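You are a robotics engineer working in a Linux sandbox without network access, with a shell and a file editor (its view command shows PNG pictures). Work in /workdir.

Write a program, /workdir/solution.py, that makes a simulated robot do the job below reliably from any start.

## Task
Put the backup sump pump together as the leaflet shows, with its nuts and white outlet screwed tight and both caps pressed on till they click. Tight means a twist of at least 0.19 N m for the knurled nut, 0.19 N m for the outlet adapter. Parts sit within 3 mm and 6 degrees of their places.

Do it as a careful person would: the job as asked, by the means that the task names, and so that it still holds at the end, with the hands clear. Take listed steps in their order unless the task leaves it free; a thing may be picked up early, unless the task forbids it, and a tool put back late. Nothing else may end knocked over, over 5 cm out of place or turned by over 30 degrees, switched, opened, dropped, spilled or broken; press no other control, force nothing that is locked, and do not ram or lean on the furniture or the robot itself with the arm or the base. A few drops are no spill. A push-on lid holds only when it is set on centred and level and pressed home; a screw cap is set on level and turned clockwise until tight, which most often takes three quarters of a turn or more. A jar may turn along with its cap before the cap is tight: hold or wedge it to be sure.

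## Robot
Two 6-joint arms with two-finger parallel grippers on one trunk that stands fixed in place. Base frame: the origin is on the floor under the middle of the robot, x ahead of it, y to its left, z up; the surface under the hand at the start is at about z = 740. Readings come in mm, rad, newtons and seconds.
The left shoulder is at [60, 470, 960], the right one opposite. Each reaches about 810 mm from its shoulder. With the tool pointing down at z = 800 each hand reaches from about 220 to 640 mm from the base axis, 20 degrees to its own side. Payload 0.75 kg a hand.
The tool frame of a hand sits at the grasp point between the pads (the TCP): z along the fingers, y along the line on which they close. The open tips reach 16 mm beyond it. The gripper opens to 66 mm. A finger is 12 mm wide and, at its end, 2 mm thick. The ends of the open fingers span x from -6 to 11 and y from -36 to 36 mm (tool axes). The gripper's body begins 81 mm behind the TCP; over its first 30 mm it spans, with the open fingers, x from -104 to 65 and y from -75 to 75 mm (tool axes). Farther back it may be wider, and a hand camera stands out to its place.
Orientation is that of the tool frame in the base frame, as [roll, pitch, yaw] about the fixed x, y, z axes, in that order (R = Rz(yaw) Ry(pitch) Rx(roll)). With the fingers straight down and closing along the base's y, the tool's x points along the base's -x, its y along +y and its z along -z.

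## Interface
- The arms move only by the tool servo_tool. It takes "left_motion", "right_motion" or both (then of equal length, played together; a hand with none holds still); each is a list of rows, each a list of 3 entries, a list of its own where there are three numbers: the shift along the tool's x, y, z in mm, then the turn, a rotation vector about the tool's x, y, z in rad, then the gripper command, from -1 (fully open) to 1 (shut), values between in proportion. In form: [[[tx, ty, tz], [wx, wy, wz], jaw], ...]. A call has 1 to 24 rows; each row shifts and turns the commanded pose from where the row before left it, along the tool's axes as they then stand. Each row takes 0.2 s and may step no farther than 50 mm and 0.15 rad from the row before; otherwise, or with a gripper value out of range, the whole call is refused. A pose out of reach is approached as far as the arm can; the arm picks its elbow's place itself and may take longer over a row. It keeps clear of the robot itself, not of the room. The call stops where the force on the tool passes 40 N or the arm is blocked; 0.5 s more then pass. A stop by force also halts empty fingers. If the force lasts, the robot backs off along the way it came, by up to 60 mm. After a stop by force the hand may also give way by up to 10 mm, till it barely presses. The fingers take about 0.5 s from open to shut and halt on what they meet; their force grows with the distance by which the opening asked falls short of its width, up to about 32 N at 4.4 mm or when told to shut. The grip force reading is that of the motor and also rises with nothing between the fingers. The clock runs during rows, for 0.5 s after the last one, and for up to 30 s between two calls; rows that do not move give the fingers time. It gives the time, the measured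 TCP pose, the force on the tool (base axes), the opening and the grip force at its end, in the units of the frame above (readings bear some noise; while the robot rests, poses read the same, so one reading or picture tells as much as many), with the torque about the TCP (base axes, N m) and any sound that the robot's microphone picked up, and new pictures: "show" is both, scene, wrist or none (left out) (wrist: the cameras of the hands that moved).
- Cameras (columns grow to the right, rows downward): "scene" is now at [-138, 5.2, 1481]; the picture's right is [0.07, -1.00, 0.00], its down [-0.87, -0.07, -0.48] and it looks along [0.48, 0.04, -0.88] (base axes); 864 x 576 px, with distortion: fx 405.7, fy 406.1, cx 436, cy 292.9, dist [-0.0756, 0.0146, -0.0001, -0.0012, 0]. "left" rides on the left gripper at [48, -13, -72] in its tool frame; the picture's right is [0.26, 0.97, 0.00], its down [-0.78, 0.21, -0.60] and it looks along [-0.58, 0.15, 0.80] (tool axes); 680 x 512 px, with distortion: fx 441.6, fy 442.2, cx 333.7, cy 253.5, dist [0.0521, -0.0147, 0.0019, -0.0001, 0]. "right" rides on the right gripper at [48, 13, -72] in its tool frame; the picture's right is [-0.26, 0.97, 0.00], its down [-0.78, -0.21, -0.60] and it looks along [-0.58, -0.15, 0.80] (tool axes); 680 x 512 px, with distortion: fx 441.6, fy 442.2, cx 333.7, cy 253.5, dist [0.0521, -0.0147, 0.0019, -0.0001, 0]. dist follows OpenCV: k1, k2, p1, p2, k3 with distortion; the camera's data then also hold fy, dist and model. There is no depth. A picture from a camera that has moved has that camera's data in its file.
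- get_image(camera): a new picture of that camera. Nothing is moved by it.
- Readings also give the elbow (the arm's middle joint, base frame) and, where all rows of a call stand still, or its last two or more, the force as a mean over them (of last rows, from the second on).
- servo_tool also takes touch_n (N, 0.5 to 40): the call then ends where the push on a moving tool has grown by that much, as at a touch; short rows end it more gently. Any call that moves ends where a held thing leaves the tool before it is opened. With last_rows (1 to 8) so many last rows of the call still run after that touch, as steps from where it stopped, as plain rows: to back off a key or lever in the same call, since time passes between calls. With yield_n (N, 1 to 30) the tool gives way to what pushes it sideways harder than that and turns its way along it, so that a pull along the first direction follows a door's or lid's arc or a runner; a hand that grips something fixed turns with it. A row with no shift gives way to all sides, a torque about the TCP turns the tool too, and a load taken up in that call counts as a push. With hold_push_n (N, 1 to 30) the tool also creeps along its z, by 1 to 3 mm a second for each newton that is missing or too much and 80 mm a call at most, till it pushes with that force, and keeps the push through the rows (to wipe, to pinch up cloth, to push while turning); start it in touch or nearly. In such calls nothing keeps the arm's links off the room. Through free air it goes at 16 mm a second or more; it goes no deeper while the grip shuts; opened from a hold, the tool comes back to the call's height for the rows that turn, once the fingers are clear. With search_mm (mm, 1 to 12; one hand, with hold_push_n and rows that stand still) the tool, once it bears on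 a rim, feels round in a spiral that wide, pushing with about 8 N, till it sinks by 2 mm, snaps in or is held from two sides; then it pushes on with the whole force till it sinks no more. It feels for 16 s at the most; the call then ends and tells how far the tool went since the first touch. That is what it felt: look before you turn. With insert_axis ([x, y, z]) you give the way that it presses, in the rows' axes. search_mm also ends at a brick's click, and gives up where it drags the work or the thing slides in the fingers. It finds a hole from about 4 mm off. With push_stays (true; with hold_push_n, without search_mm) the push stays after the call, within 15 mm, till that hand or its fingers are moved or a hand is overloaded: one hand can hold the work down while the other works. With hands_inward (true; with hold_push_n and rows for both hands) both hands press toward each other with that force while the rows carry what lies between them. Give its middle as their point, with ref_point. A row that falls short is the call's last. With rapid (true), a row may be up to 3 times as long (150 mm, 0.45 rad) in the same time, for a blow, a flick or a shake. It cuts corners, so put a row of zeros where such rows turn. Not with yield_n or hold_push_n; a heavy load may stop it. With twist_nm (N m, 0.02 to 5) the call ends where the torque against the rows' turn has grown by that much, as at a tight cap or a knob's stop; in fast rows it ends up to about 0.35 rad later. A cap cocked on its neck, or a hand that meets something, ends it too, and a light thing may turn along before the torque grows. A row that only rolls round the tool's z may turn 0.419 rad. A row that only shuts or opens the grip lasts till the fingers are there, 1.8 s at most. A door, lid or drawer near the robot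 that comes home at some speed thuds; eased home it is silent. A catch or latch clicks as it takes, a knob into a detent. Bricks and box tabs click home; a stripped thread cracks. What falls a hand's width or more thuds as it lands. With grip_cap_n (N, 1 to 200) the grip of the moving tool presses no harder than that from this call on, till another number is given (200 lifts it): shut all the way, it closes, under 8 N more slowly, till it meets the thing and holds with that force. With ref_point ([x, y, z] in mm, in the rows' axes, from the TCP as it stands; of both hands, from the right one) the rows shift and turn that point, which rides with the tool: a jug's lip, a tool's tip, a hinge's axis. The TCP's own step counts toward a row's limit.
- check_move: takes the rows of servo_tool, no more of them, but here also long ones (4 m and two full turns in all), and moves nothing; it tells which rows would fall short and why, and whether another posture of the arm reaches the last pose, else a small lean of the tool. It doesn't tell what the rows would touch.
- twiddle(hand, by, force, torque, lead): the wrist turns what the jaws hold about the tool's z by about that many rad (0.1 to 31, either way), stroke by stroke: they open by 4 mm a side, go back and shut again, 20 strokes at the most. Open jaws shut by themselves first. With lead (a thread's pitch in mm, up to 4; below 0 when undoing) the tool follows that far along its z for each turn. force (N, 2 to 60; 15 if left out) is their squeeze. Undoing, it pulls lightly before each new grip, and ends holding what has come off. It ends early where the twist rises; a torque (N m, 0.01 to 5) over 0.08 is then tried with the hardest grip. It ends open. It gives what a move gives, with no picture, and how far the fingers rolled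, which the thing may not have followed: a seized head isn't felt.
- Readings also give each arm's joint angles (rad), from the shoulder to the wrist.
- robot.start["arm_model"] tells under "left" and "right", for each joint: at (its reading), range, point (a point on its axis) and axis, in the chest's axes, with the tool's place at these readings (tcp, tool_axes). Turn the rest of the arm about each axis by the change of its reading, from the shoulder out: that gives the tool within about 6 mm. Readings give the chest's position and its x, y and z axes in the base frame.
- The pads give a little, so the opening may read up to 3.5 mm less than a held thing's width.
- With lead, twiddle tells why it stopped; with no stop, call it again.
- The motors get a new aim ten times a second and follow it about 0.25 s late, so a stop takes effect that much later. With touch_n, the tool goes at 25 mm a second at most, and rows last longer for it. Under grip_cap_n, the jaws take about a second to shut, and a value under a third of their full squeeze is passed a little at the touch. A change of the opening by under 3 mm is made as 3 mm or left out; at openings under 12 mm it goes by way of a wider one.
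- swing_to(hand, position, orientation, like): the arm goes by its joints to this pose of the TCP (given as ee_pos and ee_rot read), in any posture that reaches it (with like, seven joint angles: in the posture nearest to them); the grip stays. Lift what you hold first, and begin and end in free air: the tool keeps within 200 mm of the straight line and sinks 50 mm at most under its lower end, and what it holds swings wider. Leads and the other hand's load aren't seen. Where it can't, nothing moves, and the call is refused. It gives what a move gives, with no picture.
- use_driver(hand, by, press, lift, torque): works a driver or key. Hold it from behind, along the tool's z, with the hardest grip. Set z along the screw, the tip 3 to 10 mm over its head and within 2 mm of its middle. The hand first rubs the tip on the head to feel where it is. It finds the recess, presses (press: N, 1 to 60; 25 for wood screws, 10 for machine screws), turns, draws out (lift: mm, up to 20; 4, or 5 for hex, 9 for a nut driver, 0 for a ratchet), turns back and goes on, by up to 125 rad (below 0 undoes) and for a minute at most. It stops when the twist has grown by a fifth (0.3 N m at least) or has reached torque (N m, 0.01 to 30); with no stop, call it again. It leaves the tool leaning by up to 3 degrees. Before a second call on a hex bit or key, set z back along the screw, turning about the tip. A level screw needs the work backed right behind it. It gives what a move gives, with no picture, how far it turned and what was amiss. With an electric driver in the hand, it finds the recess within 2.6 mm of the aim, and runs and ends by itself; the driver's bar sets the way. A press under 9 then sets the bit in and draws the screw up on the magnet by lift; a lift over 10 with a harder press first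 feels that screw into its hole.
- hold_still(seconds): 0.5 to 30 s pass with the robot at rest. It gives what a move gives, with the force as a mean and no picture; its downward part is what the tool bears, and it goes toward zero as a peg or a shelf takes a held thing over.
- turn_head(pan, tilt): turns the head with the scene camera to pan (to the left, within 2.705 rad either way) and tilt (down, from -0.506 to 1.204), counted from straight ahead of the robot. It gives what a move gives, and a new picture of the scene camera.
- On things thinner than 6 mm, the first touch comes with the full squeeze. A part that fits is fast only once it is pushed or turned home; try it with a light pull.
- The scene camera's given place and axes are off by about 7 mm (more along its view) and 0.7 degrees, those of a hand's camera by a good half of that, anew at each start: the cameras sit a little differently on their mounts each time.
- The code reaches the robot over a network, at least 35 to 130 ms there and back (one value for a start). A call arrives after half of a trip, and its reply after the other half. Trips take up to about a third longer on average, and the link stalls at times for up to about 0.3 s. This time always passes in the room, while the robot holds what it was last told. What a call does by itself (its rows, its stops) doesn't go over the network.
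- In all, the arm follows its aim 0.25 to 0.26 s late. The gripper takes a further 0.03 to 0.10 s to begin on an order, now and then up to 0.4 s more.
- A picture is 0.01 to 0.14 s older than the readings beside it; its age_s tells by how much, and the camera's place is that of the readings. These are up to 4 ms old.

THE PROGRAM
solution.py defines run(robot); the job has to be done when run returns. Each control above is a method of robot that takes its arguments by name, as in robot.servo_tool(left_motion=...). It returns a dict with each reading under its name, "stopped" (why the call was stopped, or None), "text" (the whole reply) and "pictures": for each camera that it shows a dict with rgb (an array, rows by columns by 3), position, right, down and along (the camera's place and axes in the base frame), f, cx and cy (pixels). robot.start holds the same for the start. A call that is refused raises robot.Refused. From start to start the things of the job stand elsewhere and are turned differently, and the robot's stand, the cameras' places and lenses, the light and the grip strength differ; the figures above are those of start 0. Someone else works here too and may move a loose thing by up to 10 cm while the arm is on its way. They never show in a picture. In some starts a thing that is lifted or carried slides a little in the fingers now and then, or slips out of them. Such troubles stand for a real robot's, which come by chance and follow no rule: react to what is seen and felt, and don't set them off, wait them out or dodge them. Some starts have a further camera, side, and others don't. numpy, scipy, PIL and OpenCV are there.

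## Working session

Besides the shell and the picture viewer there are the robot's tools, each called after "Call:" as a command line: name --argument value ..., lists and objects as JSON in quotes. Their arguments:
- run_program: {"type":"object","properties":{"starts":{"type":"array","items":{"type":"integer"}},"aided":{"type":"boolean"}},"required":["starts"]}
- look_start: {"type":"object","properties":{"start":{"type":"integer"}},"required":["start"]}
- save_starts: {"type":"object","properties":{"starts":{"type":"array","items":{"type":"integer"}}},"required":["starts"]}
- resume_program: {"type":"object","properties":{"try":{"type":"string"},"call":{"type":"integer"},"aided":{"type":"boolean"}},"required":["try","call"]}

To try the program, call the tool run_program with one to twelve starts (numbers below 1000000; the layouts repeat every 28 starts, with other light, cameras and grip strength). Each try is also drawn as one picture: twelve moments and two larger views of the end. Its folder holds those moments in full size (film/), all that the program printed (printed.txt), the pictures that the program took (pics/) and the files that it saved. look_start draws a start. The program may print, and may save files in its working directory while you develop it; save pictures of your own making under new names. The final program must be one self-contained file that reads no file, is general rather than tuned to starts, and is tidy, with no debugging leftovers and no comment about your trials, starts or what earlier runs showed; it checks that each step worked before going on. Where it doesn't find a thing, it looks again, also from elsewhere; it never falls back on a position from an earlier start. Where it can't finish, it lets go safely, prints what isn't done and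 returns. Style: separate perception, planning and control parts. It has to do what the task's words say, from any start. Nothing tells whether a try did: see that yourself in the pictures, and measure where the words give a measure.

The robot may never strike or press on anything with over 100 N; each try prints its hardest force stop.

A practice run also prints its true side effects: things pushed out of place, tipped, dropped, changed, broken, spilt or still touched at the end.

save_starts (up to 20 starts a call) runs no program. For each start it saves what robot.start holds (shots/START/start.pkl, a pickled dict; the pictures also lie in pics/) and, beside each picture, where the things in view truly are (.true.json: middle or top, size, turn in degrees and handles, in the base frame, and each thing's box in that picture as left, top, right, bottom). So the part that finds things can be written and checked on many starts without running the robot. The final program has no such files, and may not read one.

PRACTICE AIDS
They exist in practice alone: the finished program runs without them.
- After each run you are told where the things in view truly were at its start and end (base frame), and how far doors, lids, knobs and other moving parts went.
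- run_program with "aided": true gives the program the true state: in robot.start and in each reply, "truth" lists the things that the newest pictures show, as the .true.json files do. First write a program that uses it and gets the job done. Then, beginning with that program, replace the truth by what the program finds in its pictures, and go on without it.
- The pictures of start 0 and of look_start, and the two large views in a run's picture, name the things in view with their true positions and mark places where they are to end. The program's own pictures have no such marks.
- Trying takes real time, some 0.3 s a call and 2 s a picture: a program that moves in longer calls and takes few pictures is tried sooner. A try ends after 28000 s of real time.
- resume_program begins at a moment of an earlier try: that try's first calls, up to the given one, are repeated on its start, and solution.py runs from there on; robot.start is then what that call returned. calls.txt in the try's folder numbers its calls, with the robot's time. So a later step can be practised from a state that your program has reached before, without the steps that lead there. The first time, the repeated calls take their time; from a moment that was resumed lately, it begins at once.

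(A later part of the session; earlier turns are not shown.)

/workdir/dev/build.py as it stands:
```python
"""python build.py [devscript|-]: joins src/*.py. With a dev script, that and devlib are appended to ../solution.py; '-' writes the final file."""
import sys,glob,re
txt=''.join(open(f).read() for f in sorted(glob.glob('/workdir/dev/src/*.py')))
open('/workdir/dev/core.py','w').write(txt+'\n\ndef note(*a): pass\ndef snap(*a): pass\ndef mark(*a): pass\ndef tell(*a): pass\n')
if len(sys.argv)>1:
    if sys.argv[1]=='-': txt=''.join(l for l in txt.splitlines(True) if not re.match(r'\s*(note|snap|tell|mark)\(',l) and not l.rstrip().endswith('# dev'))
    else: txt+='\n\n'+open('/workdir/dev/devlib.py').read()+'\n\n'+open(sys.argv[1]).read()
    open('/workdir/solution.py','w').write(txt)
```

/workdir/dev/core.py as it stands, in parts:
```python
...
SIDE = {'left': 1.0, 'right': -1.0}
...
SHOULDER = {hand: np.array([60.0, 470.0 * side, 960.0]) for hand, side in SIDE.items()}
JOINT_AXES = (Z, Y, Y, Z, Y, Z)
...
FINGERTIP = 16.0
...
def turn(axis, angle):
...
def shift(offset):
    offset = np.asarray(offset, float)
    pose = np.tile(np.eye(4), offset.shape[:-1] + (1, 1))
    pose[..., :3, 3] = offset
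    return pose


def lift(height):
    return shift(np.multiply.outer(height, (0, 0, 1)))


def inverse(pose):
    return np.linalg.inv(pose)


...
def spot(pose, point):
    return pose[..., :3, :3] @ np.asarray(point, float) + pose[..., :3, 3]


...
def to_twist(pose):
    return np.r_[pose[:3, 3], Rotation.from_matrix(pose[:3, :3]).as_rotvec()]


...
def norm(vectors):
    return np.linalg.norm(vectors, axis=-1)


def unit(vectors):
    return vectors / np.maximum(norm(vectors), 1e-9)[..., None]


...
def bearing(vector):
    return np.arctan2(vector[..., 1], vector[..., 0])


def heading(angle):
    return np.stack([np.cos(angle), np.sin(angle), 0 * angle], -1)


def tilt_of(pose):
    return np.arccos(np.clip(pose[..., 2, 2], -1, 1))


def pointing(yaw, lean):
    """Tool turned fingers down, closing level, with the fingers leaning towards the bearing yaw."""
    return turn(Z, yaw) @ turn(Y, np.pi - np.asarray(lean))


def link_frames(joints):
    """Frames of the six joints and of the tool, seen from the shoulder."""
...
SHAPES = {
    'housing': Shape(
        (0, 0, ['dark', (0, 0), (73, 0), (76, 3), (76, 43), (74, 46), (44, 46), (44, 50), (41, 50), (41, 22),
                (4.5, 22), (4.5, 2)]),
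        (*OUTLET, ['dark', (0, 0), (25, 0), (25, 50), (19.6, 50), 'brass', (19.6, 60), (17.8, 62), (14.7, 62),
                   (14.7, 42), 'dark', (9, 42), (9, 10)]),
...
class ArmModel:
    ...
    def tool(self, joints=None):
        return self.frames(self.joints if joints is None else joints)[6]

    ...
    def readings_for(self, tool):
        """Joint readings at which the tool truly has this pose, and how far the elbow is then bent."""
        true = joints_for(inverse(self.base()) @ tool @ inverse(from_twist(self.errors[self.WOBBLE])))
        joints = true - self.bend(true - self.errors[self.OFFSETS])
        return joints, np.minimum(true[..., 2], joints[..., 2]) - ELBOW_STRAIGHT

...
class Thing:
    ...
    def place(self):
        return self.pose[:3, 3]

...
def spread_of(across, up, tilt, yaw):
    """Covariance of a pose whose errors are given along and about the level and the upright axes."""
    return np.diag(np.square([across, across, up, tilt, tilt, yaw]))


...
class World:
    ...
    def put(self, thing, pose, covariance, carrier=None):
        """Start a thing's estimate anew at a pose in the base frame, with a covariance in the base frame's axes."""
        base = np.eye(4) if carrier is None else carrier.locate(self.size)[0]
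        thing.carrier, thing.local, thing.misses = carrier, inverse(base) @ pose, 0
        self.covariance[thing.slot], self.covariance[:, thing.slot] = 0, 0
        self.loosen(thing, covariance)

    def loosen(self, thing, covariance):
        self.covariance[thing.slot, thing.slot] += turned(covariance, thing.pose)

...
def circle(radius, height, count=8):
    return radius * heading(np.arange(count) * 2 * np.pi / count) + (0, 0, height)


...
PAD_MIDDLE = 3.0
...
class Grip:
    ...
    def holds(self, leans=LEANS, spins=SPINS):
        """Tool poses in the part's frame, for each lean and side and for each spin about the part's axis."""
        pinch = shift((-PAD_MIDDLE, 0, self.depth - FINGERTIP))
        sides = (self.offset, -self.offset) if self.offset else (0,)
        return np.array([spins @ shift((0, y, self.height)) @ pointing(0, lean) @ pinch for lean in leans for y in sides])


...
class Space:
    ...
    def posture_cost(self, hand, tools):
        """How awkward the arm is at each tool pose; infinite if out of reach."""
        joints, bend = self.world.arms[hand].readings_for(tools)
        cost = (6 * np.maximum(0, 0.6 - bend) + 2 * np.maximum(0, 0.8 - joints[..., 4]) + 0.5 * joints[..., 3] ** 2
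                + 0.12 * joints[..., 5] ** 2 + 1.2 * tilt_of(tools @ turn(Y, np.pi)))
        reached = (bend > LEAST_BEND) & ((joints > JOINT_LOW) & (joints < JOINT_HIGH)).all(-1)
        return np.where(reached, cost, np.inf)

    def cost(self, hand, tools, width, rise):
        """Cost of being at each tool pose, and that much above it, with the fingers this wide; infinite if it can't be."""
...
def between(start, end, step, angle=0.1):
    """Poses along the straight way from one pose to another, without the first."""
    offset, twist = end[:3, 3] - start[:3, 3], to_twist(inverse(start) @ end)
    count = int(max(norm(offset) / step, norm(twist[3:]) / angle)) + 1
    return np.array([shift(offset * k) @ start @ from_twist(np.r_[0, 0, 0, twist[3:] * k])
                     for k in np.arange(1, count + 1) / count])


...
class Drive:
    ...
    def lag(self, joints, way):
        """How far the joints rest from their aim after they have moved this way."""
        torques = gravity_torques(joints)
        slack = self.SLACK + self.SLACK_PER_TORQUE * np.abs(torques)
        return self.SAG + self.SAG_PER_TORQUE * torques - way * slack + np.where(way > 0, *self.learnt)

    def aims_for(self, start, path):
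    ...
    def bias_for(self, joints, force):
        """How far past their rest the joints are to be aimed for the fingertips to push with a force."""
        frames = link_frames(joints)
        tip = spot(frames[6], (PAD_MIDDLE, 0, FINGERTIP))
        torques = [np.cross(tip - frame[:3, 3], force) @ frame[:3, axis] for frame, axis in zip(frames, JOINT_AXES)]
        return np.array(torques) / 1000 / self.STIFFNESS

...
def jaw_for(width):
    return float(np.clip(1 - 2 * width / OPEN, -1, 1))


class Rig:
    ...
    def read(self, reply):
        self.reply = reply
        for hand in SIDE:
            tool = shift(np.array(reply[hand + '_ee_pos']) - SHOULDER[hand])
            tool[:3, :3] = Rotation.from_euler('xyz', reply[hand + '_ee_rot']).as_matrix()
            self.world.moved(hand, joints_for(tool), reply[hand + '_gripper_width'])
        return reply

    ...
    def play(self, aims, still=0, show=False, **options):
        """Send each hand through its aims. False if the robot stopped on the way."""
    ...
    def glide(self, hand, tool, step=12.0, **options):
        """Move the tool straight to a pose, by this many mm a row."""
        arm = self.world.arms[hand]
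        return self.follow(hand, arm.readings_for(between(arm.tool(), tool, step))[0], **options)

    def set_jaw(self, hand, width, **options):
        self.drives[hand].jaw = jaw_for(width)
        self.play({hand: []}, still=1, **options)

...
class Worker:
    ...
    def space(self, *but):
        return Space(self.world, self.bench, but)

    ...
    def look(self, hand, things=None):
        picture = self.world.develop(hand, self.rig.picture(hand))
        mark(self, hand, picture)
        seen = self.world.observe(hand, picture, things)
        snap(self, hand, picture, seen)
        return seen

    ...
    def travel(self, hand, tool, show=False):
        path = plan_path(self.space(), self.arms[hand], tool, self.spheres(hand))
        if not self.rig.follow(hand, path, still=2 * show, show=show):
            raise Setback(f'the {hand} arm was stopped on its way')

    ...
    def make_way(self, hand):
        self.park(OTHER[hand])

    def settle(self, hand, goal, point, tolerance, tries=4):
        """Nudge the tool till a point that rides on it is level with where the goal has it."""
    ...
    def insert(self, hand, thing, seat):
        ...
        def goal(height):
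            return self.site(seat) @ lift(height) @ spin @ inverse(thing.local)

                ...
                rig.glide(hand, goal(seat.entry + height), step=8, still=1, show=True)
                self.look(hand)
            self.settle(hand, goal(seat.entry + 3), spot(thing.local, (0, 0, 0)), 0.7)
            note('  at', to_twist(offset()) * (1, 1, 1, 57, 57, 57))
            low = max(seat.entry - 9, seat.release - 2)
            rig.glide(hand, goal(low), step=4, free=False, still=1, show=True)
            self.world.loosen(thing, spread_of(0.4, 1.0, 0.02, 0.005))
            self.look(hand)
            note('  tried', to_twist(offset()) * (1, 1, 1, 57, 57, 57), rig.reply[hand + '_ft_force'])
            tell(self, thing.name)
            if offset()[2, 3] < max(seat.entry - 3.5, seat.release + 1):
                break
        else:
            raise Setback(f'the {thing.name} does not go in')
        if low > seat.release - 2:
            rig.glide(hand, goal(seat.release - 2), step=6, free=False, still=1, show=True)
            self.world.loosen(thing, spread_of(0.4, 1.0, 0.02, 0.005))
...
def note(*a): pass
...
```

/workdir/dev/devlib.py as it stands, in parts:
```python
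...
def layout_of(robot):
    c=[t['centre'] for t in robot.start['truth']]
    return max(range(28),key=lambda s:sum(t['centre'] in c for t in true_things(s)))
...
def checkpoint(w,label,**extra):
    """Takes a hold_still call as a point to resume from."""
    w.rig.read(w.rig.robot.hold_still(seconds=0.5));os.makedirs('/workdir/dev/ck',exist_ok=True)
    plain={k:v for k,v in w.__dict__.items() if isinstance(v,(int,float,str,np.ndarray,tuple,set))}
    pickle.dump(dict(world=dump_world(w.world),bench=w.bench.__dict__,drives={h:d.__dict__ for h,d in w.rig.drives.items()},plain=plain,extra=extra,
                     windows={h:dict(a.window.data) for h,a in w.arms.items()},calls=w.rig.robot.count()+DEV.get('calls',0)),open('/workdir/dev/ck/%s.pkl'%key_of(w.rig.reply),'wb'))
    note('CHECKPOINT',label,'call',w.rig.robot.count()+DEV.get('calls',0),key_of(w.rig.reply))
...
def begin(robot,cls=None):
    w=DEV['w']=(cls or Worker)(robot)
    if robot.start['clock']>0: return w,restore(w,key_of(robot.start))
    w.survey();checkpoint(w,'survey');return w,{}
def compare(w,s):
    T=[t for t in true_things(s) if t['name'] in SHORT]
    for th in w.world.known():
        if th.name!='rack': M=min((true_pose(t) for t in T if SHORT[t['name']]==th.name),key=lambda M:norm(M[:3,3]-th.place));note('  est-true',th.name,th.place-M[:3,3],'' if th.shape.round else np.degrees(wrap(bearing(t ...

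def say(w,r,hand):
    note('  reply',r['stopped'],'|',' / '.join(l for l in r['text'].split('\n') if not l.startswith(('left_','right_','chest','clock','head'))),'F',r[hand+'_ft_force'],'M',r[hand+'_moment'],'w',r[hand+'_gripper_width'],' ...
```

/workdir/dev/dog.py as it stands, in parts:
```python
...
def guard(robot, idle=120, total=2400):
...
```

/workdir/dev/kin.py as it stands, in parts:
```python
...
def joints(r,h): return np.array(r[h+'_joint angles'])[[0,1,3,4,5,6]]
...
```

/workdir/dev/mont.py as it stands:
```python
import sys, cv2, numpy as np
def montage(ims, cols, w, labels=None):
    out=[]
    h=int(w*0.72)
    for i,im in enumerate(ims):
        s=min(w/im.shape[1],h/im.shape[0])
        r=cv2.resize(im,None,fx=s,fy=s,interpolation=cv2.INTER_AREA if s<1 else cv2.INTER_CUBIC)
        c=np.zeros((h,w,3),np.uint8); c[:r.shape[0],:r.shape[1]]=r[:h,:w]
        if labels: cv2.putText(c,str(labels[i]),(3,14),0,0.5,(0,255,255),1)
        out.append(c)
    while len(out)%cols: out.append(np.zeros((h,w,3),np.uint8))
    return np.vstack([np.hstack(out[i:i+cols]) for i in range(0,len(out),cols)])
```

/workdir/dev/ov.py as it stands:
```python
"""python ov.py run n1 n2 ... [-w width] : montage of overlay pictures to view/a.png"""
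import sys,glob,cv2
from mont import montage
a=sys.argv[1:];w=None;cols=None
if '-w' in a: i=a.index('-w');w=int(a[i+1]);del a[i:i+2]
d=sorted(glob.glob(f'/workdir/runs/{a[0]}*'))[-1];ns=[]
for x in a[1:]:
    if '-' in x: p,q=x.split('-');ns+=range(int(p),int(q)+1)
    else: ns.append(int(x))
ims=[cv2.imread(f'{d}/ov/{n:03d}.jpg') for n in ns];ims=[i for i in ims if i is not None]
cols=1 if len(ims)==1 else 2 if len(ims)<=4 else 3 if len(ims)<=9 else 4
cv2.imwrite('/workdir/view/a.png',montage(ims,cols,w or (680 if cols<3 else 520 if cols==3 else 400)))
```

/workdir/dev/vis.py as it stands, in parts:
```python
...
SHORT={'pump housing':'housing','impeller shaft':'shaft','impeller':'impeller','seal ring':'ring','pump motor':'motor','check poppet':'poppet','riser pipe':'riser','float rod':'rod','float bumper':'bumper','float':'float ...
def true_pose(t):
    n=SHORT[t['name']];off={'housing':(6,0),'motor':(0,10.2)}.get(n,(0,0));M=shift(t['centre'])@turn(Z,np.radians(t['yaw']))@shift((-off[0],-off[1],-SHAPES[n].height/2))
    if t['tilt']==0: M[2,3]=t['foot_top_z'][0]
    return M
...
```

```bash
cd /workdir/dev; cat lay.py; cat t15.py; OMP_NUM_THREADS=1 python lay.py | head -70; nproc; free -g
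```

```text
import json,glob,pickle,numpy as np
def things(s):
    out={}
    best=[]
    for f in glob.glob(f'/workdir/shots/{s}/pics/*.true.json'):
        for t in json.load(open(f))['things']:
            if not any(u['name']==t['name'] and u['centre']==t['centre'] for u in best): best.append(t)
    return best
if __name__=='__main__':
  for s in range(28):
    th=things(s); g=lambda n:[t for t in th if t['name']==n]
    H=g('pump housing')[0]; a=np.radians(H['yaw']); c=np.array(H['centre'][:2])-6*np.array([np.cos(a),np.sin(a)])
    sh=(g('impeller shaft') or [None])[0]
    def d(c,a):
        P=np.array([c+r*np.array([np.cos(a+b),np.sin(a+b)]) for r,b in((64,np.pi/2),(64,np.radians(210)),(64,np.radians(330)),(118,0))])
        return np.minimum(np.hypot(P[:,0]-60,P[:,1]-470),np.hypot(P[:,0]-60,P[:,1]+470))
    edge=sh['centre'][0]-340
    best=None
    for dx in range(-260,30,10):
        for dy in range(-200,201,10):
            for da in (0,):
                if c[0]+dx>=edge+70 and d(c+[dx,dy],a+da).max()<588:
                    k=np.hypot(dx,dy)
                    if best is None or k<best[0]: best=(round(k),dx,dy)
    print(s,len(th),'edge',edge,'shy',sh['centre'][1],'H',c.round(),H['yaw'],d(c,a).round(),best)
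from vis import *
class FB:
    def __init__(s,leaf): s.leaf=leaf;s.room=None
    def at(s,l,p): return s.leaf-p[...,0]
AZ=np.radians(np.arange(0,360,5.))
def longest(ok):
    if ok.all(): return len(ok)
    k=np.argmin(ok);o=np.roll(ok,-k);lab,n=ndimage.label(o)
    return max(np.bincount(lab[o])) if n else 0
w=World(['housing','motor']);H=lift(740.);w.put(w['housing'],H,np.eye(6));w.put(w['motor'],H@lift(52),np.eye(6));sp=Space(w,FB(2000));sp.distance0=sp.distance
H=shift((500,0,740));w.put(w['housing'],H,np.eye(6));w.put(w['motor'],H@lift(52),np.eye(6));sp=Space(w,FB(2000))
LE=np.array((0,10,17,24,30,36,42));tab=[]
for name,pl,hgt,dep in [('nut',(x,y,72),11.5,5.5) for x,y in STUDS]+[('adapter',(*OUTLET,50),37,9)]:
    loc=np.array([shift(pl)@turn(Z,AZ)@shift((0,0,hgt))@pointing(0,np.radians(l))@shift((-2,0,dep-16)) for l in LE])
    tab.append((loc,sp.clearance(H@loc,hand_spheres('left',GRIPS[name].width+7))>1.5))
def worst(H):
    out=[]
    for loc,clear in tab:
        res=[((max(longest(o)-1,0))*5,l) for hand in SIDE for o,l in zip(np.isfinite(sp.posture_cost(hand,H@loc))&clear,LE)]
        out.append(max(res,key=lambda r:min(r[0],80)-abs(r[1])*0.8-100*(r[0]<20)))
    return '%3d/%2d'%(min(o[0] for o in out),max(o[1] for o in out))
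R=(-90,-75,-60,-45,-30,-15,0,15,30,45,60,75,90);print('                      ',*['%6d'%r for r in R])
for s in range(28):
    T=[t for t in true_things(s) if t['name'] in SHORT];H=true_pose([t for t in T if t['name']=='pump housing'][0])
    print('%2d %4d %4d yaw %4d  '%(s,*H[:2,3],np.degrees(bearing(H[:3,0]))),*[worst(H@turn(Z,np.radians(r))) for r in R],' drag',*[worst(shift(heading(np.radians(165.))*d)@H) for d in (40,80,120)])
0 16 edge 250.0 shy -195.0 H [445. -24.] 102.0 [540. 585. 593. 523.] (10, -10, 0)
1 16 edge 250.0 shy -95.0 H [476.  40.] -93.0 [647. 538. 595. 567.] (64, -50, 40)
2 16 edge 250.0 shy -95.0 H [524. 112.] -92.0 [639. 529. 596. 653.] (78, -60, 50)
3 16 edge 200.0 shy -95.0 H [414.  86.] -94.0 [571. 462. 541. 559.] (0, 0, 0)
4 16 edge 250.0 shy -95.0 H [546. 139.] -91.0 [643. 532. 595. 660.] (78, -60, 50)
5 16 edge 250.0 shy -95.0 H [516. 117.] -92.0 [630. 519. 587. 651.] (71, -50, 50)
6 16 edge 300.0 shy -95.0 H [513.  69.] 96.0 [563. 667. 589. 524.] (85, -60, 60)
7 16 edge 300.0 shy -145.0 H [526.  72.] -91.0 [664. 553. 627. 629.] (91, -90, 10)
8 16 edge 250.0 shy -95.0 H [505. 120.] -90.0 [618. 507. 579. 646.] (64, -50, 40)
9 16 edge 250.0 shy -95.0 H [520. 141.] 80.0 [508. 619. 574. 525.] (36, -30, 20)
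10 16 edge 300.0 shy -145.0 H [578.  56.] -85.0 [711. 602. 679. 668.] (143, -140, 30)
11 16 edge 250.0 shy -95.0 H [510. 148.] -108.0 [615. 508. 543. 600.] (28, -20, 20)
12 16 edge 250.0 shy -195.0 H [572.   9.] 92.0 [645. 692. 676. 613.] (130, -130, -10)
13 16 edge 250.0 shy -195.0 H [522.  20.] -63.0 [668. 582. 626. 644.] (92, -90, 20)
14 16 edge 250.0 shy -195.0 H [523.  28.] -89.0 [687. 579. 618. 600.] (100, -80, 60)
15 16 edge 300.0 shy -145.0 H [524.  93.] -89.0 [648. 538. 612. 644.] (90, -90, 0)
16 16 edge 300.0 shy -245.0 H [583. -45.] -99.0 [718. 676. 611. 591.] (130, -110, -70)
17 16 edge 300.0 shy -145.0 H [509.  49.] -94.0 [667. 556. 623. 596.] (81, -70, 40)
18 16 edge 250.0 shy -95.0 H [503.  95.] -87.0 [628. 519. 598. 634.] (61, -60, -10)
19 16 edge 250.0 shy -145.0 H [502.  87.] -95.0 [637. 527. 595. 616.] (61, -60, 10)
20 16 edge 300.0 shy -145.0 H [595.  62.] -94.0 [727. 617. 680. 670.] (163, -110, 120)
21 16 edge 300.0 shy -145.0 H [603. 105.] -88.0 [707. 596. 664. 713.] (142, -110, 90)
22 16 edge 350.0 shy -95.0 H [629. 106.] -93.0 [732. 621. 678. 726.] (156, -110, 110)
23 16 edge 250.0 shy -95.0 H [518. 146.] -93.0 [616. 506. 567. 632.] (50, -40, 30)
24 16 edge 250.0 shy -195.0 H [449.  92.] 7.0 [494. 536. 602. 623.] (36, -30, 20)
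25 16 edge 250.0 shy -195.0 H [484.  49.] -89.0 [644. 536. 607. 585.] (57, -40, 40)
26 16 edge 300.0 shy -195.0 H [583.  38.] -98.0 [734. 623. 666. 640.] (152, -140, 60)
27 16 edge 250.0 shy -45.0 H [485. 159.] -91.0 [580. 469. 536. 602.] (22, -20, 10)
2
               total        used        free      shared  buff/cache   available
Mem:               3           0           3           0           0           3
Swap:              0           0           0
```

View /workdir/start0/pics/000_scene.png

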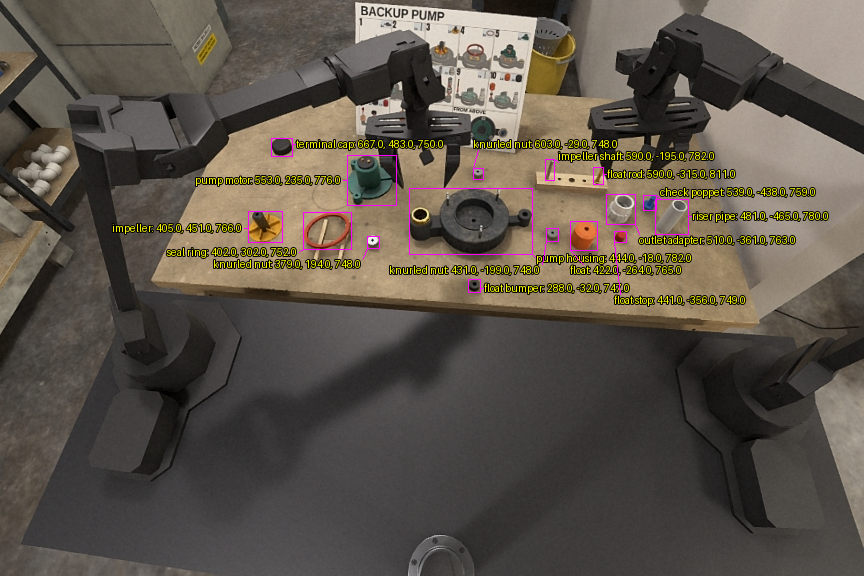

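```bash
cd /workdir/dev; cat vis.py; cat dog.py; cat > maps.py <<'E'
from vis import *
import sys
COL={'housing':(60,60,60),'motor':(60,140,40),'ring':(0,0,220),'impeller':(0,200,230),'nut':(200,100,100),'float':(0,120,255),'stop':(0,0,200),'bumper':(0,0,0),'cap':(30,30,30),'adapter':(180,180,180),'riser':(120,120,120),'poppet':(255,0,0),'rod':(0,140,170),'shaft':(150,150,150)}
S=.42
def px(p): return (int((620-p[1])*S),int((800-p[0])*S))
def draw(s,extra=None):
    im=np.full((int(640*S),int(1200*S),3),245,np.uint8)
    T=[t for t in true_things(s) if t['name'] in SHORT]
    for h in SIDE:
        for r,c in((520,(150,220,150)),(600,(200,200,150)),(745,(200,170,230))): cv2.circle(im,px(SHOULDER[h]),int(r*S),c,1,cv2.LINE_AA)
    for t in T:
        n=SHORT[t['name']];M=true_pose(t)
        for x,y,i,o,lo,hi in SHAPES[n].solids: cv2.circle(im,px(spot(M,(x,y,0))),max(2,int(o*S)),COL[n],1 if n in('ring','housing') else -1,cv2.LINE_AA)
        if n=='shaft': e=M[0,3]-340;cv2.line(im,px((e,620)),px((e,-580)),(0,0,0),1)
    cv2.putText(im,str(s),(4,20),0,.7,(0,0,0),2);cv2.rectangle(im,(0,0),im.shape[1::-1],(0,0,0),1)
    if extra: extra(im)
    return im
if __name__=='__main__':
    L=[int(a) for a in sys.argv[1:]];ims=[draw(s) for s in L]
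    while len(ims)%3: ims.append(ims[0]*0)
    cv2.imwrite('/workdir/view/a.png',np.vstack([np.hstack(ims[i:i+3]) for i in range(0,len(ims),3)]))
E
OMP_NUM_THREADS=1 python maps.py 1 2 4 6 7 10 12 13 14 16 20 21 22 25 26
```

```text
import pickle,json,sys,time
from core import *
from mont import montage
from lay import things as true_things
np.set_printoptions(precision=2,suppress=True,linewidth=200)
SHORT={'pump housing':'housing','impeller shaft':'shaft','impeller':'impeller','seal ring':'ring','pump motor':'motor','check poppet':'poppet','riser pipe':'riser','float rod':'rod','float bumper':'bumper','float':'float','knurled nut':'nut','terminal cap':'cap','outlet adapter':'adapter','float stop':'stop'}
def true_pose(t):
    n=SHORT[t['name']];off={'housing':(6,0),'motor':(0,10.2)}.get(n,(0,0));M=shift(t['centre'])@turn(Z,np.radians(t['yaw']))@shift((-off[0],-off[1],-SHAPES[n].height/2))
    if t['tilt']==0: M[2,3]=t['foot_top_z'][0]
    return M
def rpose(r,h):
    M=shift(r[h+'_ee_pos']);M[:3,:3]=Rotation.from_euler('xyz',r[h+'_ee_rot']).as_matrix();return M
def views(run):
    L=pickle.load(open(f'/workdir/runs/{run}/log.pkl','rb'));out=[]
    for e in L[1:]:
        for h,p in e['r'].get('pictures',{}).items():
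            if h in SIDE: out.append((h,joints_for(shift(-SHOULDER[h])@rpose(e['r'],h)),e['r'][h+'_gripper_width'],p))
    return out
def draw(pic,scene,scale=1,cols=None,gamma=0.75):
    im=cv2.resize((255*(pic.rgb[...,::-1]/255.)**gamma).astype(np.uint8),None,fx=scale,fy=scale,interpolation=cv2.INTER_CUBIC)
    for k,(sh,M) in enumerate(scene):
        _,uv,n,a,b=visible_edges(pic,sh,M,scene[:k]+scene[k+1:])
        for p in uv: cv2.circle(im,tuple(np.rint(((p+.5)*scale-.5)*4).astype(int)),4,cols[k] if cols else (0,255,0),-1,cv2.LINE_AA,2)
    return im
"""Development watchdog: ends a try that computes too long between two calls, or lasts too long in all."""
import threading, time, os, sys, traceback, signal
def guard(robot, idle=120, total=2400):
    state={'t':time.time(),'t0':time.time(),'busy':False,'n':0}
    main=threading.current_thread().ident
    class Proxy:
        def count(s): return state['n']
        def __getattr__(s,n):
            a=getattr(robot,n)
            if n in('start','Refused'): return a
            def f(*x,**k):
                state['busy']=True; state['n']+=1
                try: return a(*x,**k)
                finally: state['t']=time.time(); state['busy']=False
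            return f
    def watch():
        while True:
            threading.Event().wait(2)
            now=time.time()
            if (not state['busy'] and now-state['t']>idle) or now-state['t0']>total:
                print('WATCHDOG',now-state['t'],now-state['t0'])
                print(''.join(traceback.format_stack(sys._current_frames()[main]))); sys.stdout.flush()
                os._exit(3)
    threading.Thread(target=watch,daemon=True).start()
    return Proxy()
```

View /workdir/view/a.png

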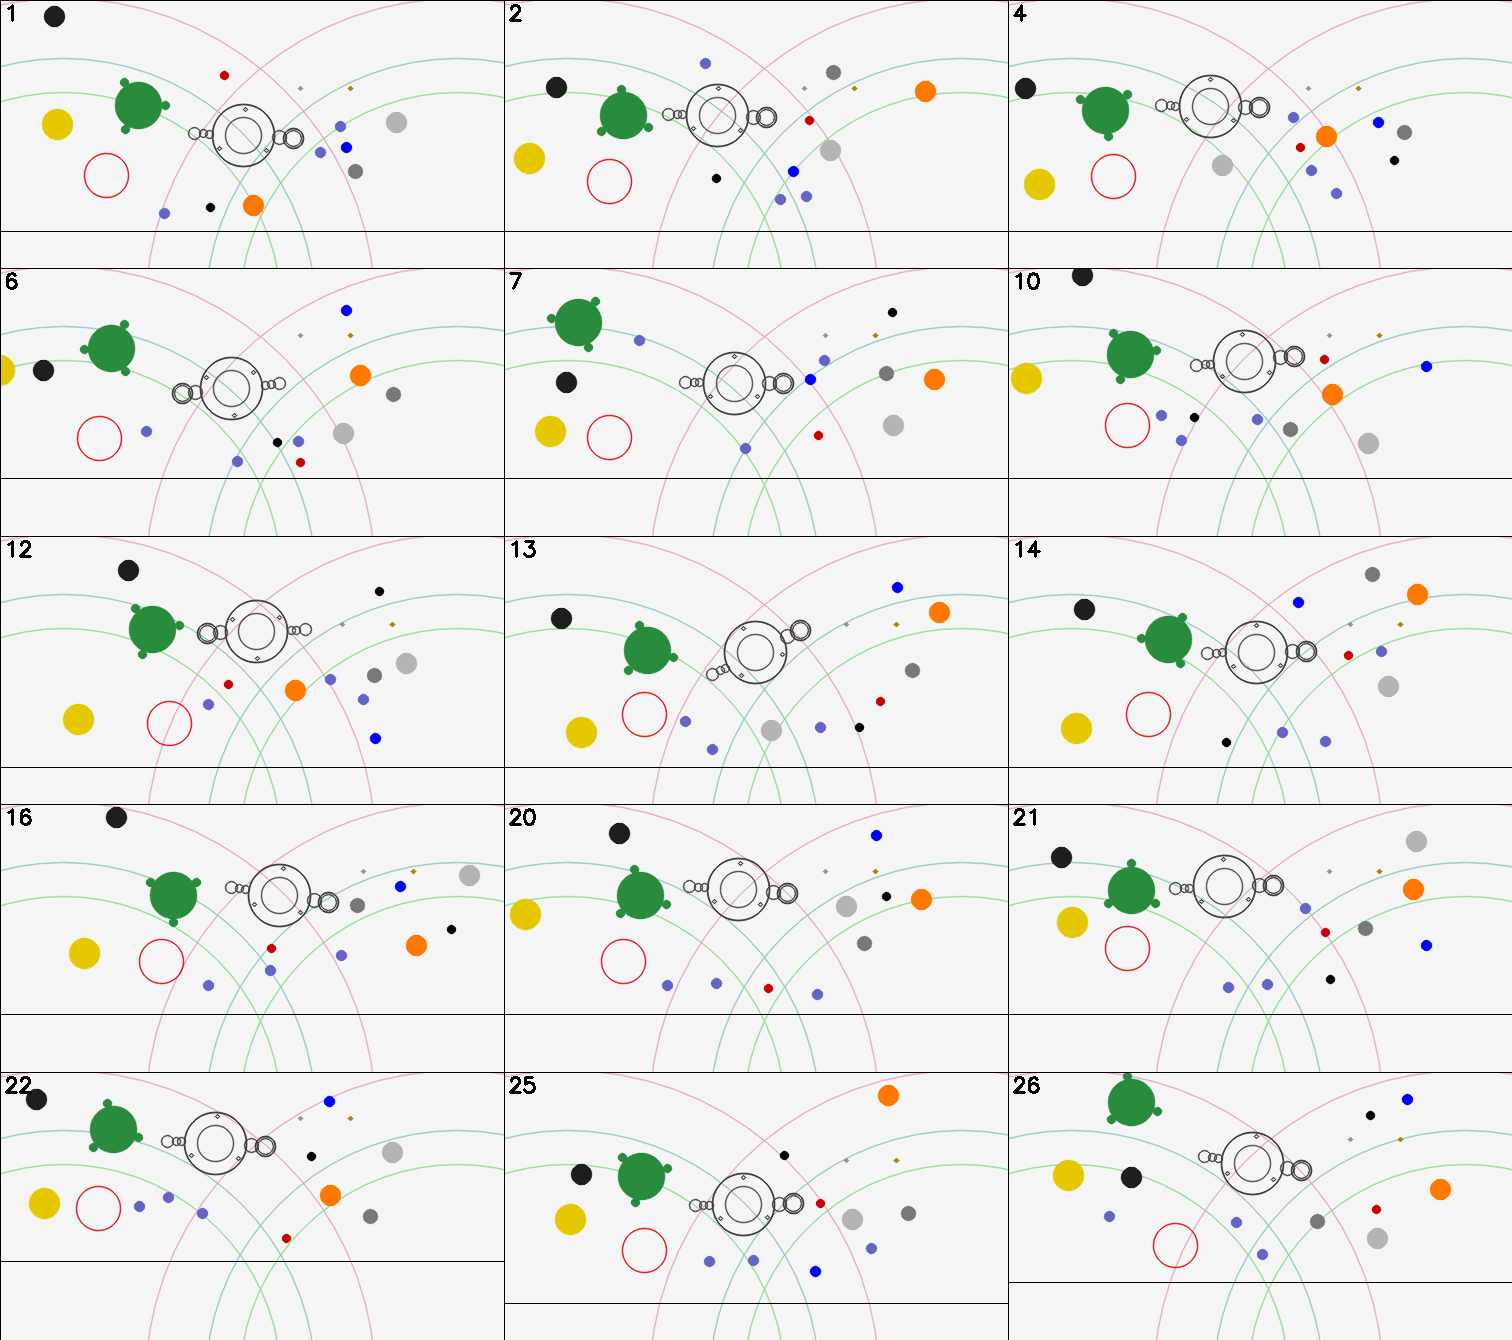

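```bash
cd /workdir/dev; rm -f ../runs/0[01]*/ov/*.pkl; cat > x6.py <<'E'
def wall_holds():
    leans=np.radians([-30,-20,-10,0,10,20,30])
    return np.array([turn(Z,np.arange(48)*np.pi/24)@shift((0,y,36))@pointing(0,l)@shift((-PAD_MIDDLE,0,9-FINGERTIP)) for l in leans for y in(58.5,-58.5)]).reshape(-1,4,4)
def compliance(d,joints):
    frames=link_frames(joints);tip=spot(frames[6],(PAD_MIDDLE,0,FINGERTIP))
    J=np.array([np.cross(f[:3,a],tip-f[:3,3]) for f,a in zip(frames,JOINT_AXES)]).T
    return J@(J/d.STIFFNESS/1000).T
def drag(w,goal,LIFT=10):
    H=w.housing;rig=w.rig;sp=w.space();holds=wall_holds();u=unit(goal[:3,3]-H.place)
    lead=1-unit(((H.pose@holds)[:,:3,3]-H.place)*(1,1,0))@u
    costs=np.array([sp.cost(h,H.pose@holds,53,40)+sp.posture_cost(h,goal@holds)+4*lead for h in SIDE]);i=np.unravel_index(costs.argmin(),costs.shape)
    hand=list(SIDE)[i[0]];hold=holds[i[1]];arm=w.arms[hand];d=rig.drives[hand];note('drag plan',hand,i,costs.min(),hold[:3,3],np.degrees(tilt_of(hold)))
    w.make_way(hand);d.jaw=jaw_for(53);w.travel(hand,lift(80)@H.pose@hold,show=True);w.look(hand)
    rig.glide(hand,lift(32)@H.pose@hold,still=1,show=True);w.look(hand)
    rig.glide(hand,H.pose@hold,step=7,still=1,show=True);w.look(hand);w.settle(hand,H.pose@hold,(0,0,16),1.5)
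    rig.set_jaw(hand,0);say(w,rig.reply,hand)
    hold=inverse(H.pose)@arm.tool();w.world.put(H,H.pose,spread_of(1,1,.01,.01),arm)
    tip=(PAD_MIDDLE,0,FINGERTIP);z0=spot(arm.tool(),tip)[2];force=np.zeros(3);pull=10.
    for k in range(16):
        here=shift((*H.place[:2],goal[2,3]))@turn(Z,bearing(H.pose[:3,0]));left=norm(goal[:3,3]-here[:3,3])
        if left<8: break
        n=int(left/4)+1;tools=(between(here,goal,4,.02)@hold)[:6];u=unit(spot(tools[-1],tip)-spot(here@hold,tip))
        path=arm.readings_for(tools)[0];new=pull*u+(0,0,LIFT)
        forces=force+(new-force)*np.minimum(1,np.arange(1,len(path)+1)/4)[:,None]
        aims=d.aims_for(arm.joints,path)+[d.bias_for(q,f) for q,f in zip(path,forces)];force=new
        done=rig.play({hand:aims},show=True);r=rig.reply if done else rig.last
        e=spot(tools[-1],tip)-spot(arm.tool(),tip);felt=force+np.linalg.solve(compliance(d,arm.joints),e)
        note('seg',k,'F',force,'felt',felt,'read',r[hand+'_ft_force'],'M',r[hand+'_moment'],'e',e,'dz',spot(arm.tool(),tip)[2]-z0,'dq',np.degrees(path[-1]-arm.joints),'w',arm.width,(r['stopped'] or '')[:200])
        if not done: break
        pull=min(norm(felt[:2]),pull+5,24)
        w.world.loosen(H,spread_of(1.5,2,.04,.04));w.look(hand)
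        T=[t for t in rig.reply['truth'] if t['name']=='pump housing']
        note('  housing',H.place,np.degrees(bearing(H.pose[:3,0])),np.degrees(tilt_of(H.pose)),'true',*[(true_pose(t)[:3,3],t['yaw'],t['tilt']) for t in T],'slip',to_twist(inverse(H.pose@hold)@arm.tool())*(1,1,1,57,57,57))
    q=arm.joints;rest=d.aims_for(q,q[None])[0];rig.play({hand:np.linspace(d.aim,rest,7)[1:]});say(w,rig.reply,hand)
    pose=shift((*H.place[:2],goal[2,3]))@turn(Z,bearing(H.pose[:3,0]))
    rig.set_jaw(hand,53);w.world.put(H,pose,spread_of(5,.3,.003,.06))
    rig.glide(hand,lift(70)@arm.tool(),show=True);w.look(hand);note('end',H.place,np.degrees(bearing(H.pose[:3,0])),'goal',goal[:3,3],np.degrees(bearing(goal[:3,0])))
def run(robot):
    robot=guard(robot,total=1500)
    w,extra=begin(robot);compare(w,layout_of(robot)) if robot.start['clock']==0 else 0
    drag(w,shift((-125,0,0))@w.housing.pose)
E
python build.py x6.py
```

```text
(no output)
```

Call:
run_program --starts '[20,21]' --aided true

```text
start 20: the program ran to its end; ended at 162 s after 45 calls; force stops 1, the hardest at 40 N; side effects: none; picture: runs/024_start20/film.png
truly, at the start (base frame, mm): pump housing middle [595.0, 56.0, 782.0], turned -94.0 degrees; impeller shaft middle [640.0, -145.0, 782.0], turned -90.0 degrees; impeller middle [537.0, 568.0, 766.0], turned -5.0 degrees; seal ring middle [425.0, 335.0, 755.0], turned -90.0 degrees; pump motor middle [591.0, 297.0, 776.0], turned -78.0 degrees; check poppet middle [726.0, -266.0, 759.0], turned 44.0 degrees; riser pipe middle [468.0, -239.0, 780.0], turned 109.0 degrees; float rod middle [640.0, -265.0, 811.0], turned -90.0 degrees; float bumper middle [579.0, -291.0, 747.0], turned 48.0 degrees; float middle [573.0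, -375.0, 765.0], turned 164.0 degrees; knurled nut middle [372.0, 114.0, 748.0], turned 148.0 degrees; knurled nut middle [347.0, -127.0, 748.0], turned 133.0 degrees; knurled nut middle [367.0, 231.0, 748.0], turned -34.0 degrees; terminal cap middle [729.0, 344.0, 750.0], turned 44.0 degrees; outlet adapter middle [555.0, -196.0, 763.0], turned 62.0 degrees; float stop middle [360.0, -9.0, 749.0], turned -80.0 degrees
truly, at the end (base frame, mm): pump housing middle [591.0, 57.0, 782.0], turned -94.0 degrees; impeller shaft middle [640.0, -145.0, 782.0], turned -90.0 degrees; impeller middle [537.0, 568.0, 766.0], turned -5.0 degrees; seal ring middle [425.0, 335.0, 755.0], turned -90.0 degrees; pump motor middle [591.0, 297.0, 776.0], turned -78.0 degrees; check poppet middle [726.0, -266.0, 759.0], turned 44.0 degrees; riser pipe middle [468.0, -239.0, 780.0], turned 109.0 degrees; float rod middle [640.0, -265.0, 811.0], turned -90.0 degrees; float bumper middle [579.0, -291.0, 747.0], turned 48.0 degrees; float middle [573.0, -375.0, 765.0], turned 164.0 degrees; knurled nut middle [347.0, -127.0, 748.0], turned 133.0 degrees; knurled nut middle [367.0, 231.0, 748.0], turned -34.0 degrees; terminal cap middle [729.0, 344.0, 750.0], turned 44.0 degrees; outlet adapter middle [555.0, -196.0, 763.0], turned 62.0 degrees; float stop middle [360.0, -9.0, 749.0], turned -80.0 degrees; leaflet middle [858.0, 0.0, 873.0], turned -88.0 degrees

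start 21: the program ran to its end; ended at 159 s after 45 calls; force stops 1, the hardest at 40 N; side effects: none; picture: runs/024_start21/film.png
truly, at the start (base frame, mm): pump housing middle [603.0, 99.0, 782.0], turned -88.0 degrees; impeller shaft middle [640.0, -145.0, 782.0], turned -90.0 degrees; impeller middle [519.0, 466.0, 766.0], turned 180.0 degrees; seal ring middle [455.0, 336.0, 750.0], turned -85.0 degrees; pump motor middle [605.0, 325.0, 776.0], turned -90.0 degrees; check poppet middle [462.0, -377.0, 759.0], turned -124.0 degrees; riser pipe middle [504.0, -232.0, 780.0], turned -11.0 degrees; float rod middle [640.0, -265.0, 811.0], turned -90.0 degrees; float bumper middle [382.0, -147.0, 747.0], turned -157.0 degrees; float middle [597.0, -345.0, 765.0], turned -17.0 degrees; knurled nut middle [371.0, 2.0, 748.0], turned -161.0 degrees; knurled nut middle [551.0, -89.0, 748.0], turned -19.0 degrees; knurled nut middle [364.0, 94.0, 748.0], turned -61.0 degrees; terminal cap middle [672.0, 492.0, 750.0], turned -74.0 degrees; outlet adapter middle [711.0, -352.0, 763.0], turned 178.0 degrees; float stop middle [495.0, -137.0, 749.0], turned 105.0 degrees
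truly, at the end (base frame, mm): pump housing middle [597.0, 100.0, 782.0], turned -88.0 degrees; impeller shaft middle [640.0, -145.0, 782.0], turned -90.0 degrees; impeller middle [519.0, 466.0, 766.0], turned 180.0 degrees; seal ring middle [455.0, 336.0, 750.0], turned -85.0 degrees; pump motor middle [605.0, 325.0, 776.0], turned -90.0 degrees; check poppet middle [462.0, -377.0, 759.0], turned -124.0 degrees; riser pipe middle [504.0, -232.0, 780.0], turned -11.0 degrees; float rod middle [640.0, -265.0, 811.0], turned -90.0 degrees; float bumper middle [382.0, -147.0, 747.0], turned -157.0 degrees; float middle [597.0, -345.0, 765.0], turned -17.0 degrees; knurled nut middle [371.0, 2.0, 748.0], turned -161.0 degrees; knurled nut middle [551.0, -89.0, 748.0], turned -19.0 degrees; knurled nut middle [364.0, 94.0, 748.0], turned -61.0 degrees; terminal cap middle [672.0, 492.0, 750.0], turned -74.0 degrees; outlet adapter middle [711.0, -352.0, 763.0], turned 178.0 degrees; float stop middle [495.0, -137.0, 749.0], turned 105.0 degrees
```

```bash
cd /workdir/dev; for r in 024 025; do W=330 ./lg $r | grep -v -E ' pic |settle|  at '; done
```

```text
  86.7 search ['cap'] left 170.69 [ 475.   357.4 1041.8]
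 103.8 search [] left 123.9 [534.4 593.9 937.5]
 109.8 search [] right 162.99 [ 464.1 -339.1  947.1]
 126.8 [real 78] CHECKPOINT survey call 32 126.8_3777_-3374
 126.8   est-true housing [2.6 0.4 0.2] 0.12
 126.8   est-true shaft [ 3.9 -0.2 -0.1] 
 126.8   est-true impeller [ 1.1  1.  -0.1] 
 126.8   est-true ring [0.6 0.2 0.1] 
 126.8   est-true motor [1.6 0.6 0.2] 0.26
 126.8   est-true nut [ 2.1 -1.4 -0. ] 
 126.8   est-true nut [ 3.8 -0.  -0.3] 
 126.8   est-true nut [ 2.3 -0.8 -0.1] 
 126.8   est-true poppet [ 4.5 -1.3 -0.2] 
 126.8   est-true adapter [ 4.8 -0.4  0.1] 
 126.8   est-true riser [ 3.9 -1.2  0.6] 
 126.8   est-true rod [ 4.2 -0.6  0. ] 
 126.8   est-true bumper [ 3.5 -1.2  0. ] 
 126.8   est-true float [ 4.7 -0.1 -0.1] 
 126.8   est-true cap [ 0.3  1.1 -0. ] 
 126.8   est-true stop [ 4.1 -1.  -0. ] 
 126.8 drag plan left (0, 528) 2.77 [  0.4 -58.5  43.6] 160.0
 152.6   reply None | left joints allow a turn about the tool's z of: [1.92, -4.189] F [3.3, -2.3, 5.6] M [0.0, 0.19, 0.09] w 34.6 q [-34.2  57.9  51.5 -12.2  60.3  63.4]
 153.8 stop stopped in row 4 (left hand): the force on the tool passed its limit at 40 N (the readings are from after the stop); the commanded pose is now the measured one ['chest axes: [[1.0, 0.0, 0.0001], [0.0, 1.0, -0.0001], [-0.0001, 0.0001, 1.0]]', 'stops so far: 1, the hardest at 40 N', 'stopped in row 4 (left hand): the f
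 154.6 seg 0 F [-10.   0.  10.] felt [-19.1   6.   15.6] read [-13.6, 9.6, 1.1] M [-0.16, -0.36, 0.24] e [-17.3  -1.   -1.2] dz 1.35 dq [-1.6 -2.8  5.6  1.4 -2.6 -0.1] w 34.3 stopped in row 4 (left hand): the force on the tool passed its limit at 40 N (the readings are from after the stop); the commanded pose is now the measured
 156.3   reply None | left joints allow a turn about the tool's z of: [1.92, -4.189] / stops so far: 1, the hardest at 40 N F [2.7, -2.5, -7.7] M [-0.27, -0.39, 0.21] w 34.3 q [-34.   55.8  56.  -14.4  57.6  64.2]
 158.8 end [598.9 106.9 740.2] -87.67 goal [480.4 105.4 740.2] -87.88ls: cannot access '/workdir/runs/025*': No such file or directory
grep: /log.txt: No such file or directory
```

```bash
cd /workdir/dev; W=400 ./lg 024_start20 | grep -v -E ' pic |settle|  at |est-true'; cat ../runs/024_start20/printed.txt | tail -5; tail -12 ../runs/024_start20/calls.txt | cut -c1-400; ls ../runs; grep -l -i drag x*.py old/* | head
```

```text
  86.8 search ['impeller'] left 164.3 [385.8 388.8 947.1]
 100.6 search [] left 137.29 [555.5 389.4 947.1]
 108.2 search [] right 158.96 [ 464.1 -339.1  947.1]
 128.2 [real 78] CHECKPOINT survey call 32 128.2_3738_-3362
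 128.2 drag plan left (0, 530) 3.42 [ 15.6 -56.4  43.6] 160.0
 154.6   reply None | left joints allow a turn about the tool's z of: [2.094, -3.84] F [-7.9, 5.7, 2.1] M [0.13, -0.28, 0.08] w 33.3 q [-37.1  62.8  41.2 -14.9  62.2  46.9]
 155.8 stop stopped in row 4 (left hand): the force on the tool passed its limit at 40 N (the readings are from after the stop); the commanded pose is now the measured one ['chest axes: [[1.0, 0.0, -0.0001], [0.0, 1.0, 0.0], [0.0001, 0.0, 1.0]]', 'stops so far: 1, the hardest at 40 N', 'stopped in row 4 (left hand): the force on the tool passed its limit at 40 N (the readings are from after the st
 156.6 seg 0 F [-10.  -0.  10.] felt [-19.4   7.   15.5] read [-12.0, 8.3, -1.3] M [-0.22, 0.36, -0.07] e [-18.8  -1.9  -1.5] dz 1.5 dq [-1.8 -3.3  6.4  1.7 -3.  -2.1] w 33.3 stopped in row 4 (left hand): the force on the tool passed its limit at 40 N (the readings are from after the stop); the commanded pose is now the measured one
 158.3   reply None | left joints allow a turn about the tool's z of: [2.094, -3.84] / stops so far: 1, the hardest at 40 N F [-1.2, 0.5, -9.5] M [-0.12, -0.13, 0.12] w 33.3 q [-36.8  60.6  45.7 -16.8  59.8  48.9]
 161.5 end [589.3  58.5 740.2] -94.71 goal [469.3  57.1 740.1] -94.71
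34 136.0 s servo_tool
35 141.4 s servo_tool
36 146.8 s servo_tool
37 148.2 s servo_tool
38 150.2 s servo_tool
39 152.6 s servo_tool
40 154.6 s servo_tool
41 155.8 s servo_tool
42 156.6 s swing_to
43 158.3 s servo_tool
44 159.7 s servo_tool
45 161.5 s servo_tool
003_start2
004_start2
005_start0
006_start0
007_start0
008_start18
008_start3
008_start9
009_start0
010_start20
010_start26
011_start0
011_start20
011_start22
012_start18
012_start22
013_start18
013_start3
014_start18
015_start1
015_start11
015_start12
015_start14
015_start16
015_start22
015_start24
015_start26
015_start27
015_start4
015_start6
015_start8
016_start3
016_start9
017_start3
018_start3
019_start3
020_start3
021_start3
022_start3
023_start0
024_start20
024_start21
x6.pygrep: old/*: No such file or directory
```

```bash
cd /workdir/dev; python ov.py 024_start20 23-27; ls ../runs/024_start20/ov | tail -3
```

```text
026.pkl
027.jpg
027.pkl
```

```bash
cd /workdir/dev; python - <<'E'
s=open('x6.py').read()
a=s.index("    hold=inverse(H.pose)@arm.tool()");b=s.index("def run(robot)")
s=s[:a]+'''    checkpoint(w,'gripped',hand=hand)
def ramp(w,hand,forces,label):
    rig=w.rig;arm=w.arms[hand];d=rig.drives[hand];tip=(PAD_MIDDLE,0,FINGERTIP);p0=spot(arm.tool(),tip);q0=arm.joints.copy();note('--',label)
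    for f in forces:
        f=np.array(f,float);q=arm.joints;base=q-(d.lag(q,1)+d.lag(q,-1))/2;aim=base+d.bias_for(q,f)
        done=rig.play({hand:np.linspace(d.aim,aim,4)[1:]},still=1,show=True);r=rig.reply if done else rig.last
        T=[t for t in r.get('truth',[]) if t['name']=='pump housing']
        note('F',f,'read',r[hand+'_ft_force'],'M',r[hand+'_moment'],'moved',spot(arm.tool(),tip)-p0,'dq',np.degrees(arm.joints-q0),'w',r[hand+'_gripper_width'],*[(t['centre'],t['yaw'],t['tilt'],t['foot_top_z']) for t in T],(r['stopped'] or '')[:60])
        if not done or norm((spot(arm.tool(),tip)-p0)*(1,1,3))>28: break
    q=arm.joints;rig.play({hand:np.linspace(d.aim,q-(d.lag(q,1)+d.lag(q,-1))/2,5)[1:]})
def run(robot):
    robot=guard(robot,total=1500)
    w,extra=begin(robot)
    if 'hand' not in extra: drag(w,shift((-125,0,0))@w.housing.pose)
    hand='left';u=heading(bearing(SHOULDER[hand]-w.arms[hand].tool()[:3,3]));up=np.array([0,0,1.]);t=np.cross(up,u)
    ramp(w,hand,[up*f for f in range(8,37,4)],'lift')
    ramp(w,hand,[up*16+u*f for f in range(12,35,3)],'lift 16 radial')
    ramp(w,hand,[up*8+u*f for f in range(18,39,3)],'lift 8 radial')
    ramp(w,hand,[up*16+t*f for f in range(4,30,2)],'lift 16 tangential')
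    w.rig.set_jaw(hand,53);w.rig.glide(hand,lift(70)@w.arms[hand].tool(),show=True)
'''
open('x7.py','w').write(s)
E
python build.py x7.py
```

```text
(no output)
```

Call:
resume_program --try "024_start21" --call 32 --aided true

```text
start 21: the program ran to its end; ended at 176 s after 26 calls; force stops 1, the hardest at 42 N; side effects: none; picture: runs/025_start21/film.png
truly, at the start (base frame, mm): pump housing middle [603.0, 99.0, 782.0], turned -88.0 degrees; impeller shaft middle [640.0, -145.0, 782.0], turned -90.0 degrees; impeller middle [519.0, 466.0, 766.0], turned 180.0 degrees; seal ring middle [455.0, 336.0, 750.0], turned -85.0 degrees; pump motor middle [605.0, 325.0, 776.0], turned -90.0 degrees; check poppet middle [462.0, -377.0, 759.0], turned -124.0 degrees; riser pipe middle [504.0, -232.0, 780.0], turned -11.0 degrees; float rod middle [640.0, -265.0, 811.0], turned -90.0 degrees; float bumper middle [382.0, -147.0, 747.0], turned -157.0 degrees; float middle [597.0, -345.0, 765.0], turned -17.0 degrees; knurled nut middle [371.0, 2.0, 748.0], turned -161.0 degrees; knurled nut middle [551.0, -89.0, 748.0], turned -19.0 degrees; knurled nut middle [364.0, 94.0, 748.0], turned -61.0 degrees; terminal cap middle [672.0, 492.0, 750.0], turned -74.0 degrees; outlet adapter middle [711.0, -352.0, 763.0], turned 178.0 degrees; float stop middle [495.0, -137.0, 749.0], turned 105.0 degrees
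truly, at the end (base frame, mm): pump housing middle [578.0, 101.0, 782.0], turned -86.0 degrees; impeller shaft middle [640.0, -145.0, 782.0], turned -90.0 degrees; impeller middle [519.0, 466.0, 766.0], turned 180.0 degrees; seal ring middle [455.0, 336.0, 750.0], turned -85.0 degrees; pump motor middle [605.0, 325.0, 776.0], turned -90.0 degrees; check poppet middle [462.0, -377.0, 759.0], turned -124.0 degrees; riser pipe middle [504.0, -232.0, 780.0], turned -11.0 degrees; float rod middle [640.0, -265.0, 811.0], turned -90.0 degrees; float bumper middle [382.0, -147.0, 747.0], turned -157.0 degrees; float middle [597.0, -345.0, 765.0], turned -17.0 degrees; knurled nut middle [371.0, 2.0, 748.0], turned -161.0 degrees; knurled nut middle [551.0, -89.0, 748.0], turned -19.0 degrees; knurled nut middle [364.0, 94.0, 748.0], turned -61.0 degrees; terminal cap middle [672.0, 492.0, 750.0], turned -74.0 degrees; outlet adapter middle [711.0, -352.0, 763.0], turned 178.0 degrees; float stop middle [495.0, -137.0, 749.0], turned 105.0 degrees
```

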